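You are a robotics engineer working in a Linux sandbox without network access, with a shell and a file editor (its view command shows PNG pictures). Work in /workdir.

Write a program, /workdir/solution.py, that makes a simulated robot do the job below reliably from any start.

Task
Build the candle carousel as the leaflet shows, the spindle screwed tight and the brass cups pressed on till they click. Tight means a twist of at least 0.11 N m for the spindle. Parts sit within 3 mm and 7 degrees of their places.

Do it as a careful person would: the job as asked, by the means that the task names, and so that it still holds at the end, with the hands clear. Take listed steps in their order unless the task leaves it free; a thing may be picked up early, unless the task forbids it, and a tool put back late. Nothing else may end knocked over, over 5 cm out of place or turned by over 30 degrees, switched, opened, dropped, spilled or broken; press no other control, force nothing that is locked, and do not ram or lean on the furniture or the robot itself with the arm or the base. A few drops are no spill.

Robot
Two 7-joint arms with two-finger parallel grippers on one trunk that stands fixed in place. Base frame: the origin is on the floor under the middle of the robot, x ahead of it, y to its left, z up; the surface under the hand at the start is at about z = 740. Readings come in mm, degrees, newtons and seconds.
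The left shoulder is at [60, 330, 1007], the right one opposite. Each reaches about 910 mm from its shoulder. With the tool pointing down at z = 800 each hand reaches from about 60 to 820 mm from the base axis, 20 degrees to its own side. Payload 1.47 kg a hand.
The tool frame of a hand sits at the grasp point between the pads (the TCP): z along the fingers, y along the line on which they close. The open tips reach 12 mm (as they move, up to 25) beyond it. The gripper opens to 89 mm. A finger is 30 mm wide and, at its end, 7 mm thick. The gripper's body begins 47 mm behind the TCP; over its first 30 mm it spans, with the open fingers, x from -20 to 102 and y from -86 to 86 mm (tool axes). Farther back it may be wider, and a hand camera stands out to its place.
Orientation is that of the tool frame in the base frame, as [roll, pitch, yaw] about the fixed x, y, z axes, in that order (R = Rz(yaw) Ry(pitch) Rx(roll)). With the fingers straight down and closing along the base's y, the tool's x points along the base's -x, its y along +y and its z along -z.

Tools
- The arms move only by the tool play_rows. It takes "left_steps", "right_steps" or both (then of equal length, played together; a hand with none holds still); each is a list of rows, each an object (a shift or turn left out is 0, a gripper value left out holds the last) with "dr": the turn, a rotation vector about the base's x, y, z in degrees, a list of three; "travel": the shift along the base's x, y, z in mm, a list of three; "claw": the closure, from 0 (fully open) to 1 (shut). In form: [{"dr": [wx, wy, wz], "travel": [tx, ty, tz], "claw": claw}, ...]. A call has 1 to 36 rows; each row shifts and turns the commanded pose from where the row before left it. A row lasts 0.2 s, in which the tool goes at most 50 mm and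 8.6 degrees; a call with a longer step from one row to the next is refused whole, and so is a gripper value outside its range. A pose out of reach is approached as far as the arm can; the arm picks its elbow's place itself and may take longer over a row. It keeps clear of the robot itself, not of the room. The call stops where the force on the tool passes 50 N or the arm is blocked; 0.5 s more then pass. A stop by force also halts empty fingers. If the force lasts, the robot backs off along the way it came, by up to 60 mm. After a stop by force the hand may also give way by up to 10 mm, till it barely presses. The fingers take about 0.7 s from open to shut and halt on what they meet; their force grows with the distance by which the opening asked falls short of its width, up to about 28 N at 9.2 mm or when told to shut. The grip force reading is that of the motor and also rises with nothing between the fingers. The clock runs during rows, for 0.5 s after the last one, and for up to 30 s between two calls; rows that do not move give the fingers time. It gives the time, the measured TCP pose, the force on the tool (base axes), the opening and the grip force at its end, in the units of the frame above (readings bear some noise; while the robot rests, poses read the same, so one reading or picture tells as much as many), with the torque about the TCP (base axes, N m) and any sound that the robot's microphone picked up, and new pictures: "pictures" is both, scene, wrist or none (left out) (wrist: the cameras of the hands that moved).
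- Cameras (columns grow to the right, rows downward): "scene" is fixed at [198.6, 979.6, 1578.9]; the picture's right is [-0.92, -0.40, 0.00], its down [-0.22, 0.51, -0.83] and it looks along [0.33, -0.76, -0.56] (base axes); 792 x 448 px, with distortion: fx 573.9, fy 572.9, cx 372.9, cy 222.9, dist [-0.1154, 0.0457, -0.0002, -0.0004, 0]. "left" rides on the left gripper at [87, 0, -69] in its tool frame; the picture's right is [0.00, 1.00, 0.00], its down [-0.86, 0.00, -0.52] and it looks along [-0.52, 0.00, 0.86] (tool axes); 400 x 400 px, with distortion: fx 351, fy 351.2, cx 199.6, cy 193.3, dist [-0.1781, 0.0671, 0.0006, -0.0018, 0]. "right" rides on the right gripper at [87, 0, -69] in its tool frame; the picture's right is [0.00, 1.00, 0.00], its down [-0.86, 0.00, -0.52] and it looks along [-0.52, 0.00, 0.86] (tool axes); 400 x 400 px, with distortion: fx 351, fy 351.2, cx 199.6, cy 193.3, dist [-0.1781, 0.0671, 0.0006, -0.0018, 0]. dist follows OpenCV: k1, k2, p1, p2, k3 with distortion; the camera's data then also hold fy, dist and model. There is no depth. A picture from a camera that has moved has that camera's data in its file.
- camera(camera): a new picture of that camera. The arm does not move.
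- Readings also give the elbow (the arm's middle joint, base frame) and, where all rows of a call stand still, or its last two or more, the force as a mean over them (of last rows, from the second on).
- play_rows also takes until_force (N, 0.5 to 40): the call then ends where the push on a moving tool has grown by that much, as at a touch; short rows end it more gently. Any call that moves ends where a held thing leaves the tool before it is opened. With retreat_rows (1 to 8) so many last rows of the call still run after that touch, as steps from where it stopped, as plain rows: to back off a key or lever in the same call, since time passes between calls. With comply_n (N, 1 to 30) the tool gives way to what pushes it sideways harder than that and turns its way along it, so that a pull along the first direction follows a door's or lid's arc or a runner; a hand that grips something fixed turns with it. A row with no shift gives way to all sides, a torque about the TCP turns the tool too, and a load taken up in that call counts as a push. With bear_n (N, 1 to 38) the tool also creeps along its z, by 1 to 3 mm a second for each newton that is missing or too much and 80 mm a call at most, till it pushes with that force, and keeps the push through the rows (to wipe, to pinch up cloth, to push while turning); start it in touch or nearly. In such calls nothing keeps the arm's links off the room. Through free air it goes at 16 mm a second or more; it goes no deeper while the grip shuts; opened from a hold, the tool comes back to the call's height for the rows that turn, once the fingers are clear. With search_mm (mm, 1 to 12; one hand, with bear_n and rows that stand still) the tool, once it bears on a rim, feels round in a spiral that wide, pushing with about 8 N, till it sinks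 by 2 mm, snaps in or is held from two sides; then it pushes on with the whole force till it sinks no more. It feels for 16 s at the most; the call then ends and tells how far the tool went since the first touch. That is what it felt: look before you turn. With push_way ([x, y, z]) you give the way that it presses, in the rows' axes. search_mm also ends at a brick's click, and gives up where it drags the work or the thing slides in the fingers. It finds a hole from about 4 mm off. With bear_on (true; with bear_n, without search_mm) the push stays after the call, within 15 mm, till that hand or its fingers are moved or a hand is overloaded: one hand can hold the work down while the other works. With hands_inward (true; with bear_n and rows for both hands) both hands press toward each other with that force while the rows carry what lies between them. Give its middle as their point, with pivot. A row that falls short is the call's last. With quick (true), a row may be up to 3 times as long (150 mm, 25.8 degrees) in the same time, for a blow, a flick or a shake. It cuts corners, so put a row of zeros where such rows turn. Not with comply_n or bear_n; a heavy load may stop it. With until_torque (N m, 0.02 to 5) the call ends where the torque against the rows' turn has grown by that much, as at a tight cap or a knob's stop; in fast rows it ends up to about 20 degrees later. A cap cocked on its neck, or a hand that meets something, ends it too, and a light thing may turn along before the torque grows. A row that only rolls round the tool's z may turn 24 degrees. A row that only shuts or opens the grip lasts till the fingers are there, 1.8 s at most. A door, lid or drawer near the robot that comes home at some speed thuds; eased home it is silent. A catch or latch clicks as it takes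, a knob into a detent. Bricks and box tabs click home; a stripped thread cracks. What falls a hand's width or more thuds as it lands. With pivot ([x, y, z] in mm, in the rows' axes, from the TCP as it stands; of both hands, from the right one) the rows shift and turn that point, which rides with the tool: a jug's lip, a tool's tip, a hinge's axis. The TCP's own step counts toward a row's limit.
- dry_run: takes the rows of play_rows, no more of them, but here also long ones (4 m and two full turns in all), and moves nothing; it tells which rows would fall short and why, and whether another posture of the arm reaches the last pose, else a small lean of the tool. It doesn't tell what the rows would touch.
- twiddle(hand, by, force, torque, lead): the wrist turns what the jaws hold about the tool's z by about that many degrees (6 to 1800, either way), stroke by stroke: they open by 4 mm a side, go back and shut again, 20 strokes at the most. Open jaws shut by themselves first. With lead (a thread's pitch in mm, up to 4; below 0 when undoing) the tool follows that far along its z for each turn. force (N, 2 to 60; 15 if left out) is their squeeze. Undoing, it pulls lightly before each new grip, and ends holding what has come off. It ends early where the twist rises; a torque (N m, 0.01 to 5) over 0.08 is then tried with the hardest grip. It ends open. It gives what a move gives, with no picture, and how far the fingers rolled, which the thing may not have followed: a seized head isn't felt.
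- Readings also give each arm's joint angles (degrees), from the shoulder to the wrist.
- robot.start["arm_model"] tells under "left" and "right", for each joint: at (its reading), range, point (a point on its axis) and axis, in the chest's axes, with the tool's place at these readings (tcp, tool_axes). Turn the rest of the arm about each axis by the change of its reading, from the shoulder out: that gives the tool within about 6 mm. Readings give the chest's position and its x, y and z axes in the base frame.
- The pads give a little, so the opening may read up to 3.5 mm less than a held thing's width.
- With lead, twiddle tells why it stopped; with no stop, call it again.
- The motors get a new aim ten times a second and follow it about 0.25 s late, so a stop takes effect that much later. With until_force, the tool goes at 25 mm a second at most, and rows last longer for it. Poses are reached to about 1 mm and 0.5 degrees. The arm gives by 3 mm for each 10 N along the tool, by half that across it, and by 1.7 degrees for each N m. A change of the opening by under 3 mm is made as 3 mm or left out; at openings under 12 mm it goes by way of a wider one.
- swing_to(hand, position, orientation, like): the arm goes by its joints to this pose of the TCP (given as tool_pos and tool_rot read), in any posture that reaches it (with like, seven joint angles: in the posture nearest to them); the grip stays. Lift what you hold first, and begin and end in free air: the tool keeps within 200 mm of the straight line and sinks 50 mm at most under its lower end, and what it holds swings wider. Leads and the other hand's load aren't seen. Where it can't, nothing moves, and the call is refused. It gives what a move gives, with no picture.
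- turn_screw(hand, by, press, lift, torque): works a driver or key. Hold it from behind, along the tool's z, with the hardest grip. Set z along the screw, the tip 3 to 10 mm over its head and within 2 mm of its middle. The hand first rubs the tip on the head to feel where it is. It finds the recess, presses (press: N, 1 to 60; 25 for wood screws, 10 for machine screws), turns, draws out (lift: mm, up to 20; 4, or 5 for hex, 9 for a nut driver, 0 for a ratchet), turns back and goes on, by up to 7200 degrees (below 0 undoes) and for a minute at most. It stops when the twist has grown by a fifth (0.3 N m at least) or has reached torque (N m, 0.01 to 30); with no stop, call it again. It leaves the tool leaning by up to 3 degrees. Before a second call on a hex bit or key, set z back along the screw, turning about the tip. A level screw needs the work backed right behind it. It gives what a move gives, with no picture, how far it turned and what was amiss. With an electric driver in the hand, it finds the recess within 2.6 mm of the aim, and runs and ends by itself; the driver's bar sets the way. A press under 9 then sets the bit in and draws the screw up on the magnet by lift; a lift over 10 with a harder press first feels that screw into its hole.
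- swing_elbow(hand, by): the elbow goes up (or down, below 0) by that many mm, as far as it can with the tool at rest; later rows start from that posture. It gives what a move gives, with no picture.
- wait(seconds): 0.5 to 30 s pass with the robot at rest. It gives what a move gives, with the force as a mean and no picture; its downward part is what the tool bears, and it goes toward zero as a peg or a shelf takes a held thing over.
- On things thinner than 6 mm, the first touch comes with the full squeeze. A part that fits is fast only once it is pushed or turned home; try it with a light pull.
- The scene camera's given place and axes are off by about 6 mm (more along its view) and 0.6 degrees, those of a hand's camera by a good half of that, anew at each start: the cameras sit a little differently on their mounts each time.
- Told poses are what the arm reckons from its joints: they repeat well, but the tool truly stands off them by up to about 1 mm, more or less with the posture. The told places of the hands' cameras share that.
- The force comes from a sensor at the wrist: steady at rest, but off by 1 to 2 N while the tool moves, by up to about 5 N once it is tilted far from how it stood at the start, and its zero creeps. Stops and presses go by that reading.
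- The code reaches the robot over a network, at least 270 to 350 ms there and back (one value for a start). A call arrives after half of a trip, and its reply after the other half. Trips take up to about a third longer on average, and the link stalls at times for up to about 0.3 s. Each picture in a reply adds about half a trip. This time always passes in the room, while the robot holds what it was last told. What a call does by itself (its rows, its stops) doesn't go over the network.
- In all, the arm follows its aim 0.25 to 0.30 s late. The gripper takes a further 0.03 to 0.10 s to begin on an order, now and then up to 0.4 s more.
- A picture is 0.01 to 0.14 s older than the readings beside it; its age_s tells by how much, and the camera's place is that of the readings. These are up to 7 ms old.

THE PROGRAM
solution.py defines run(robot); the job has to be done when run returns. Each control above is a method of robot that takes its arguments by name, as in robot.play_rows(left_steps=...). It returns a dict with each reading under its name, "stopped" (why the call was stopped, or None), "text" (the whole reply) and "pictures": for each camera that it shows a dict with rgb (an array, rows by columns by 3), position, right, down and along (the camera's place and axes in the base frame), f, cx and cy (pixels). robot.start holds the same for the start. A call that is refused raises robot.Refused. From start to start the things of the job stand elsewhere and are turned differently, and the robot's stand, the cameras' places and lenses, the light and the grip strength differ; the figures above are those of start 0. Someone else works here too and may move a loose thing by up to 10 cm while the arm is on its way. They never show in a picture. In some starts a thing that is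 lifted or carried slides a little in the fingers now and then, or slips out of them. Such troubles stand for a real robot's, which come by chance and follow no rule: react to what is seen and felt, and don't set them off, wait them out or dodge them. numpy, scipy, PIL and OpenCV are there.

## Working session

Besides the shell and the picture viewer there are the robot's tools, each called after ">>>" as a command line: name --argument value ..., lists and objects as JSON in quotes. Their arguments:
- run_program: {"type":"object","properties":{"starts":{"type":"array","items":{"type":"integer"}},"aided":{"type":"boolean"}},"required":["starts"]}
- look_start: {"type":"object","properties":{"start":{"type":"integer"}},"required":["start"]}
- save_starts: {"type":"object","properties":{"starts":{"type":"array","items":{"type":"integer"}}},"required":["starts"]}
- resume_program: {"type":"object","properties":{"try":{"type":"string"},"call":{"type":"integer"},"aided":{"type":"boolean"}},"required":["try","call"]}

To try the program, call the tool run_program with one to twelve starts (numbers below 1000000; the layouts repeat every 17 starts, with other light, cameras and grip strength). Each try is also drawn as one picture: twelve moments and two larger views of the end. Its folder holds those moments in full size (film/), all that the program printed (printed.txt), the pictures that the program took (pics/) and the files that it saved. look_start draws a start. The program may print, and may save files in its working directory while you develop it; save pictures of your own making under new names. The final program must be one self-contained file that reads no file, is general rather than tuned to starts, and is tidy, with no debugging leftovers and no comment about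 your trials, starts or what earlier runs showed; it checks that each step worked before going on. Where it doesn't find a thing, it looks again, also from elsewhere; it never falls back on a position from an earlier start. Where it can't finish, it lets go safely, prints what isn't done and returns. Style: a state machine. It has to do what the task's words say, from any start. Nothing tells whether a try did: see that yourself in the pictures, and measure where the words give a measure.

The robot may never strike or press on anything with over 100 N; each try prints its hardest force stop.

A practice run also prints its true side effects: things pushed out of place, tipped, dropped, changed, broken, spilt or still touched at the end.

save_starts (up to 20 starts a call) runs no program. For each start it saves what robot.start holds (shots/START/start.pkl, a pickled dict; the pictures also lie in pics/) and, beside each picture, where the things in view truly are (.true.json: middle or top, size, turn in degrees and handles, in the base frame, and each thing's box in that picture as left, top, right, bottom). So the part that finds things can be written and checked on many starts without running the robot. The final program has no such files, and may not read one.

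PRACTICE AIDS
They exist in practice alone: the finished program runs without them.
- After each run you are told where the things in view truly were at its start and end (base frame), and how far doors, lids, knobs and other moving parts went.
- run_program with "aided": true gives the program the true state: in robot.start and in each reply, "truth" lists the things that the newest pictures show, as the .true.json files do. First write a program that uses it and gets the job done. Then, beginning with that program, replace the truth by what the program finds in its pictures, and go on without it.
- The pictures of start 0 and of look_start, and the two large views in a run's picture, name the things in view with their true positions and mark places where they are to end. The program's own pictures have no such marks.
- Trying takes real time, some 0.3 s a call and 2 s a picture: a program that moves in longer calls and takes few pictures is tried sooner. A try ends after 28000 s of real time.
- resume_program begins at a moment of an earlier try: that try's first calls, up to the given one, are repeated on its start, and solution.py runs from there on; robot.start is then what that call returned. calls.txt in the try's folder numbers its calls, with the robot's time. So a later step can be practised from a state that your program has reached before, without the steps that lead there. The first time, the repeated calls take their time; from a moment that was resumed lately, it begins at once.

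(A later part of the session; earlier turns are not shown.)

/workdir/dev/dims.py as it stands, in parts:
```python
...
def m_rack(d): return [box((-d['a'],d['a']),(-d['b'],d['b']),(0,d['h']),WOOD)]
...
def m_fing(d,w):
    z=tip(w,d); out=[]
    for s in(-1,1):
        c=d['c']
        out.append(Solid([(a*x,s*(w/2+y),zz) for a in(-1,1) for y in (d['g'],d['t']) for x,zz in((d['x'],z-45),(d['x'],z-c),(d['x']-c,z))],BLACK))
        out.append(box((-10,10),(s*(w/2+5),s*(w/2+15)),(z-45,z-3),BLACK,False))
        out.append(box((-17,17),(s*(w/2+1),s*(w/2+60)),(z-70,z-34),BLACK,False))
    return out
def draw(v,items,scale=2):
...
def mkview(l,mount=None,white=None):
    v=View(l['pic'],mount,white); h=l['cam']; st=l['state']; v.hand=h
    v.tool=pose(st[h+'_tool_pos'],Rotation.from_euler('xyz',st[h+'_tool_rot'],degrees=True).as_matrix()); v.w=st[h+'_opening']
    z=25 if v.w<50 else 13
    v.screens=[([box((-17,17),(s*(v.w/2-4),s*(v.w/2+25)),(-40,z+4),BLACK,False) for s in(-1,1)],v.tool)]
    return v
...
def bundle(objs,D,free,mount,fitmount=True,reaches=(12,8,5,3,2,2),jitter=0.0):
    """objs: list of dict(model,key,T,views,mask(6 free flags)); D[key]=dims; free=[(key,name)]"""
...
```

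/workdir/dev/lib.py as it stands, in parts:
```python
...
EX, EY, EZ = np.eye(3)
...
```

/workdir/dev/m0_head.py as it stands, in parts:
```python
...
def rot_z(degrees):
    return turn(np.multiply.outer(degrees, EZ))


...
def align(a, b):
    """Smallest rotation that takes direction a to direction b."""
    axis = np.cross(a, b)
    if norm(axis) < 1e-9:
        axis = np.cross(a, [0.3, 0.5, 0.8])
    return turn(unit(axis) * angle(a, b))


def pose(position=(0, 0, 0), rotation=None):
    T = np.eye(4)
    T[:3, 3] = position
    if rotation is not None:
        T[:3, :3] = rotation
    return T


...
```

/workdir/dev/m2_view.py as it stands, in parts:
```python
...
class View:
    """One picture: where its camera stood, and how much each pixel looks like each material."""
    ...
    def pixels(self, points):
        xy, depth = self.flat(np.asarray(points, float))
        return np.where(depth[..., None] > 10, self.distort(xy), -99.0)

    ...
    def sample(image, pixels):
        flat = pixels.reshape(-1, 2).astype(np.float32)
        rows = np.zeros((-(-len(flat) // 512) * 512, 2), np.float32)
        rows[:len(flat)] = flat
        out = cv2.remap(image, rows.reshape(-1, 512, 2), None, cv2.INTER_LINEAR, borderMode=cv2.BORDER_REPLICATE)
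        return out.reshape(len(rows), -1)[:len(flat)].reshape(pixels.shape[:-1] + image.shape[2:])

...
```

View /workdir/view/a.png

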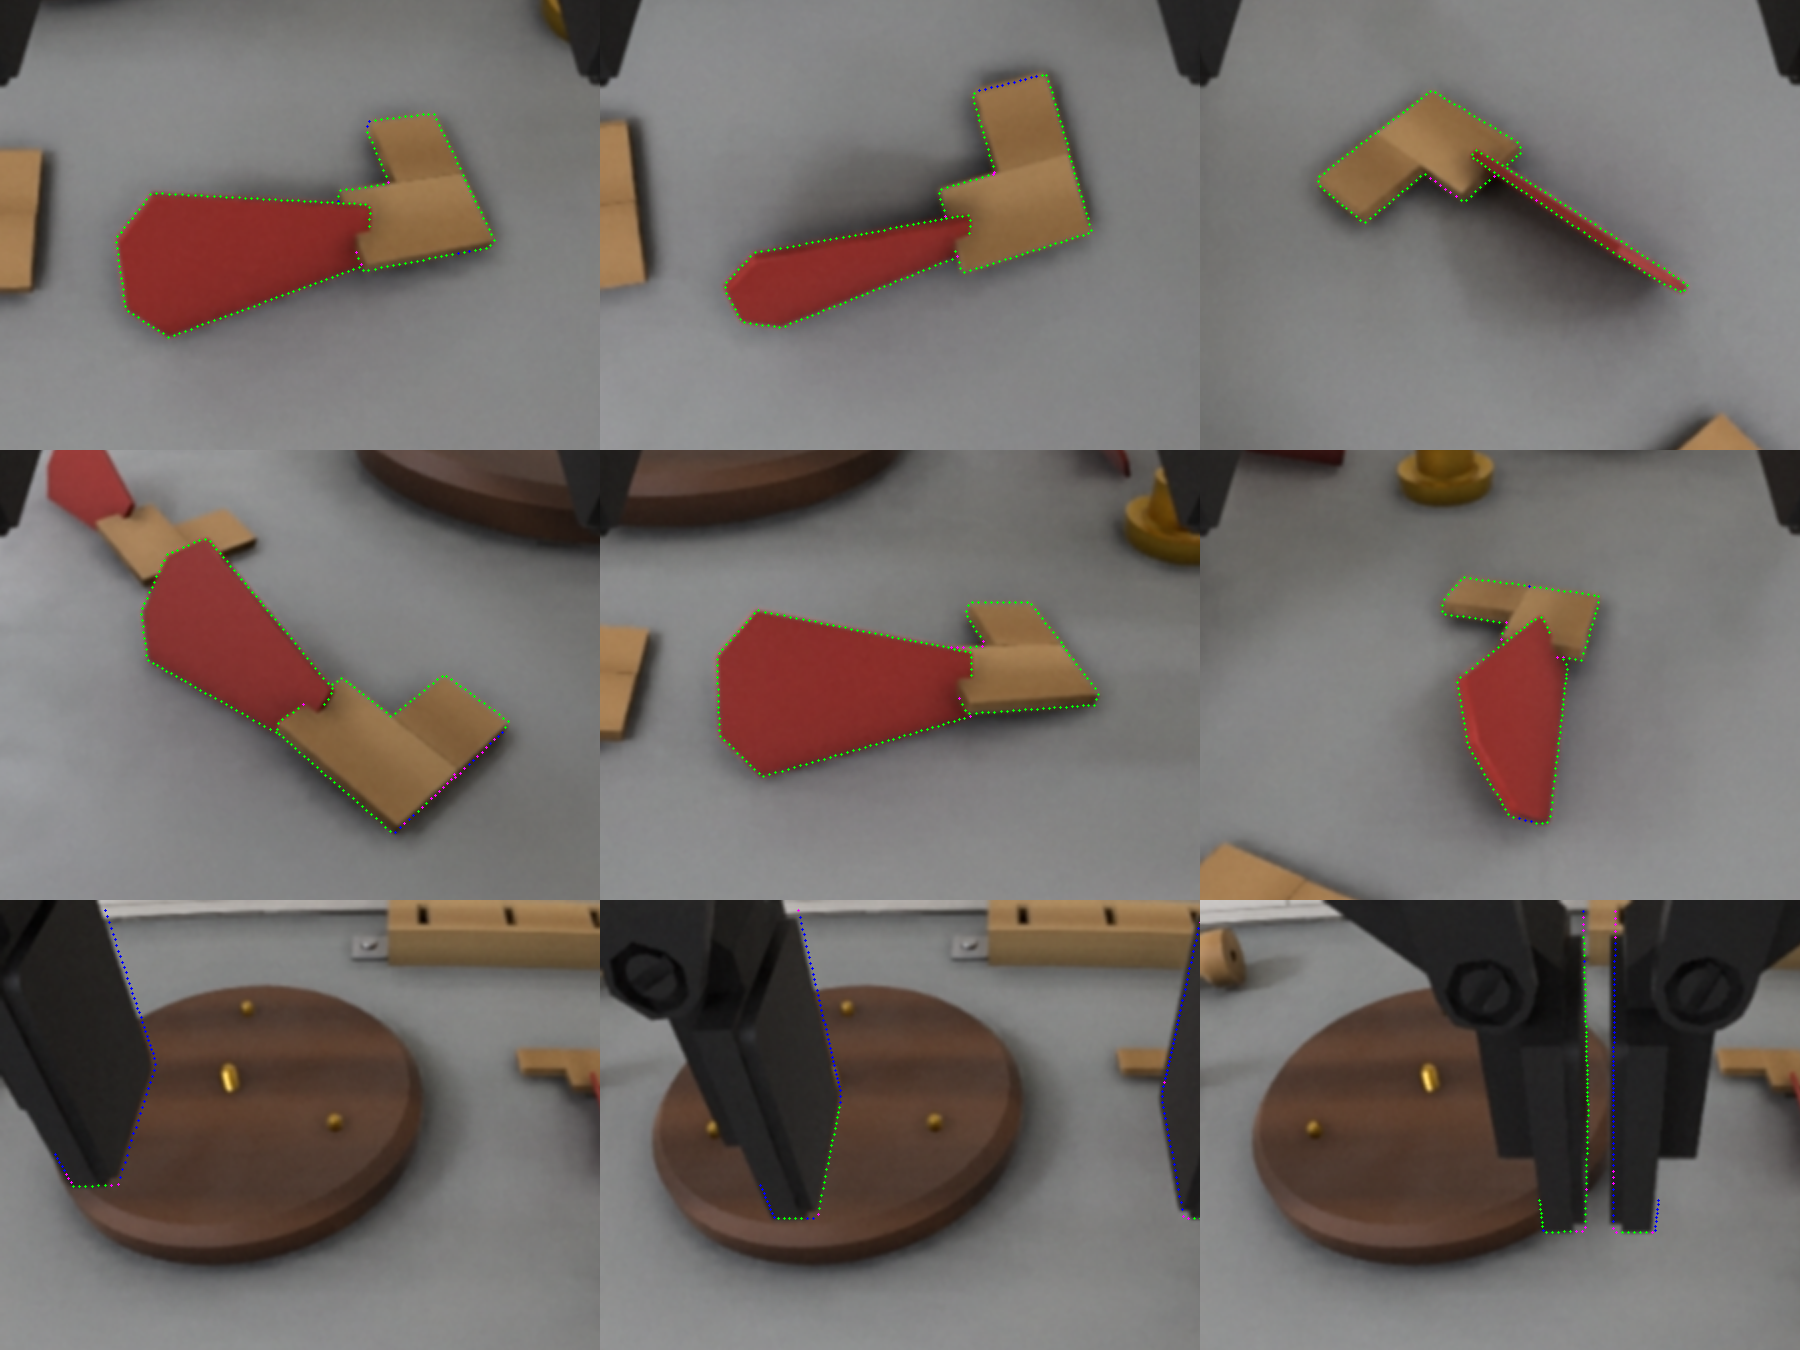

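```bash
cd /workdir/dev; cat > f3.py <<'E'
from dims import *
L=pickle.load(open('../runs/003_start0/log.pkl','rb')); L4=pickle.load(open('../runs/004_start0/log.pkl','rb'))
D,MR,Ts=pickle.load(open('f2.pkl','rb'))
w=View(L[44]['pic']).white
V={i:mkview(L[i],None,w) for i in range(42,49)}; VV=list(V.values())
E=dict(spindle=dict(f=16,z0=12,z1=24,s=8,z2=125,z3=131,c=14,z4=145,z5=152,n=7,z6=158,p=2.5,z7=190),candle=dict(r=7,z0=50,r1=2,z1=58),rack=dict(a=15,b=72,h=22),cup=D['cup'],fing=D['fing'])
R=align(EZ,rot_z(98)@EX)
rack=pose([610,245,740])
objs=[dict(model=m_spindle,key='spindle',T=pose(np.array([704,254,754.5])-R[:,2]*95,R),views=VV),dict(model=m_rack,key='rack',T=rack,views=VV,mask=np.array([1,1,0,0,0,0.]))]
objs+=[dict(model=m_candle,key='candle',T=pose([610,y,745]),views=VV,mask=np.array([1,1,0,1,1,0.]),screens=[(m_rack(E['rack']),rack)]) for y in (195,245,295)]
objs+=[dict(model=m_cup,key='cup',T=pose([659,269,740]),views=VV[:3],mask=np.array([1,1,0,0,0,0.]))]
objs+=[dict(model=(lambda d,w=v.w:m_fing(d,w)),key='fing',T=v.tool,views=[v],mask=np.zeros(6),own=True) for v in VV]
E,M=bundle(objs,E,[],np.eye(4),reaches=(14,10))
E,M=bundle(objs,E,[(k,n) for k in('spindle','candle','rack') for n in E[k]],M,reaches=(10,8,5,3,2))
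ims=[draw(V[i],[(o['model'](E[o['key']]),o['T']) for o in objs[:6]],2)[200:800,:800] for i in (42,46)]
w=View(L4[0]['pic']).white
W=[mkview(L4[i],MR,w) for i in (15,24,25,26,27,35,36)]
o=[dict(model=m_rack,key='vrack',T=pose([730,-195,740]),views=W,mask=np.array([1,1,0,0,0,0.]))]
F,_=bundle(o,dict(vrack=dict(a=17,b=145,h=24)),[('vrack',n) for n in 'abh'],MR,False,reaches=(20,14,8,4,2))
def rect(v,c,z,half,s):
    g=np.arange(-half,half,s); X,Y=np.meshgrid(-g,-g,indexing='ij'); im=v.sample(v.image,v.pixels(np.stack([X+c[0],Y+c[1],X*0+z],-1)))
    im=np.clip(im[...,::-1]*130,0,255).astype(np.uint8).copy()
    for r in (20,30,40): cv2.circle(im,(len(g)//2,len(g)//2),int(r/s),(0,255,0),1)
    return im
H=[rect(mkview(L4[i],MR,w),Ts[2][:3,3],783.8,50,0.25) for i in (18,19,21,23)]
cv2.imwrite('../view/a.png',np.vstack([np.hstack(ims),np.hstack(H)]))
E
time python3 f3.py
```

```text
14 3717 med 1.047 | 10 3894 med 0.693 | 
mount [ 4.07 -2.66  0.68] [-0.01 -0.15  0.13]
spindle {'f': 16.0, 'z0': 12.0, 'z1': 24.0, 's': 8.0, 'z2': 125.0, 'z3': 131.0, 'c': 14.0, 'z4': 145.0, 'z5': 152.0, 'n': 7.0, 'z6': 158.0, 'p': 2.5, 'z7': 190.0}
candle {'r': 7.0, 'z0': 50.0, 'r1': 2.0, 'z1': 58.0}
rack {'a': 15.0, 'b': 72.0, 'h': 22.0}
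cup {'r0': 18.39, 'r': 18.81, 'h0': 1.57, 'h1': 8.49, 'r2': 11.35, 'h': 23.28}
fing {'tip': 25.37, 'L': 56.92, 'y0': 8.32, 'x': 15.43, 'c': 1.17, 't': 7.35, 'g': 0.42}
spindle [719.32 159.29 755.58] [-91.13  20.     7.82]
rack [611.15 249.17 740.  ] [0. 0. 0.]
candle [611.59 195.8  745.  ] [0.54 0.34 0.  ]
candle [611.36 245.96 745.  ] [0.45 0.86 0.  ]
candle [611.52 295.52 745.  ] [-0.57  0.43 -0.01]
cup [660.73 269.58 740.  ] [0. 0. 0.]
10 3837 med 0.356 | 8 3974 med 0.332 | 5 3950 med 0.301 | 3 3863 med 0.29 | 2 3778 med 0.272 | 
mount [ 4.02 -3.09  0.62] [-0.32 -0.15  0.15]
spindle {'f': 15.66, 'z0': 13.03, 'z1': 22.01, 's': 6.82, 'z2': 124.27, 'z3': 128.7, 'c': 12.71, 'z4': 144.38, 'z5': 149.35, 'n': 6.69, 'z6': 155.62, 'p': 2.17, 'z7': 188.02}
candle {'r': 6.9, 'z0': 57.34, 'r1': 2.89, 'z1': 63.7}
rack {'a': 15.68, 'b': 67.19, 'h': 22.07}
cup {'r0': 18.39, 'r': 18.81, 'h0': 1.57, 'h1': 8.49, 'r2': 11.35, 'h': 23.28}
fing {'tip': 25.37, 'L': 56.92, 'y0': 8.32, 'x': 15.43, 'c': 1.17, 't': 7.35, 'g': 0.42}
spindle [718.94 160.46 757.39] [-91.29  15.74   7.7 ]
rack [612.03 245.53 740.  ] [0. 0. 0.]
candle [612.12 195.66 745.  ] [-0.   -0.39  0.  ]
candle [612.02 245.62 745.  ] [-0.13 -0.21  0.  ]
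candle [612.13 295.71 745.  ] [ 0.05 -0.42 -0.01]
cup [661.32 269.77 740.  ] [0. 0. 0.]
20 507 med 0.331 | 14 502 med 0.296 | 8 500 med 0.304 | 4 497 med 0.295 | 2 486 med 0.271 | 
mount [-1.82 -0.17  0.18] [ 0.02  0.68 -0.15]
vrack {'a': 17.55, 'b': 144.94, 'h': 23.27}
vrack [ 733.97 -194.32  740.  ] [0. 0. 0.]
real	0m9.501s
user	0m13.545s
sys	0m0.255s
```

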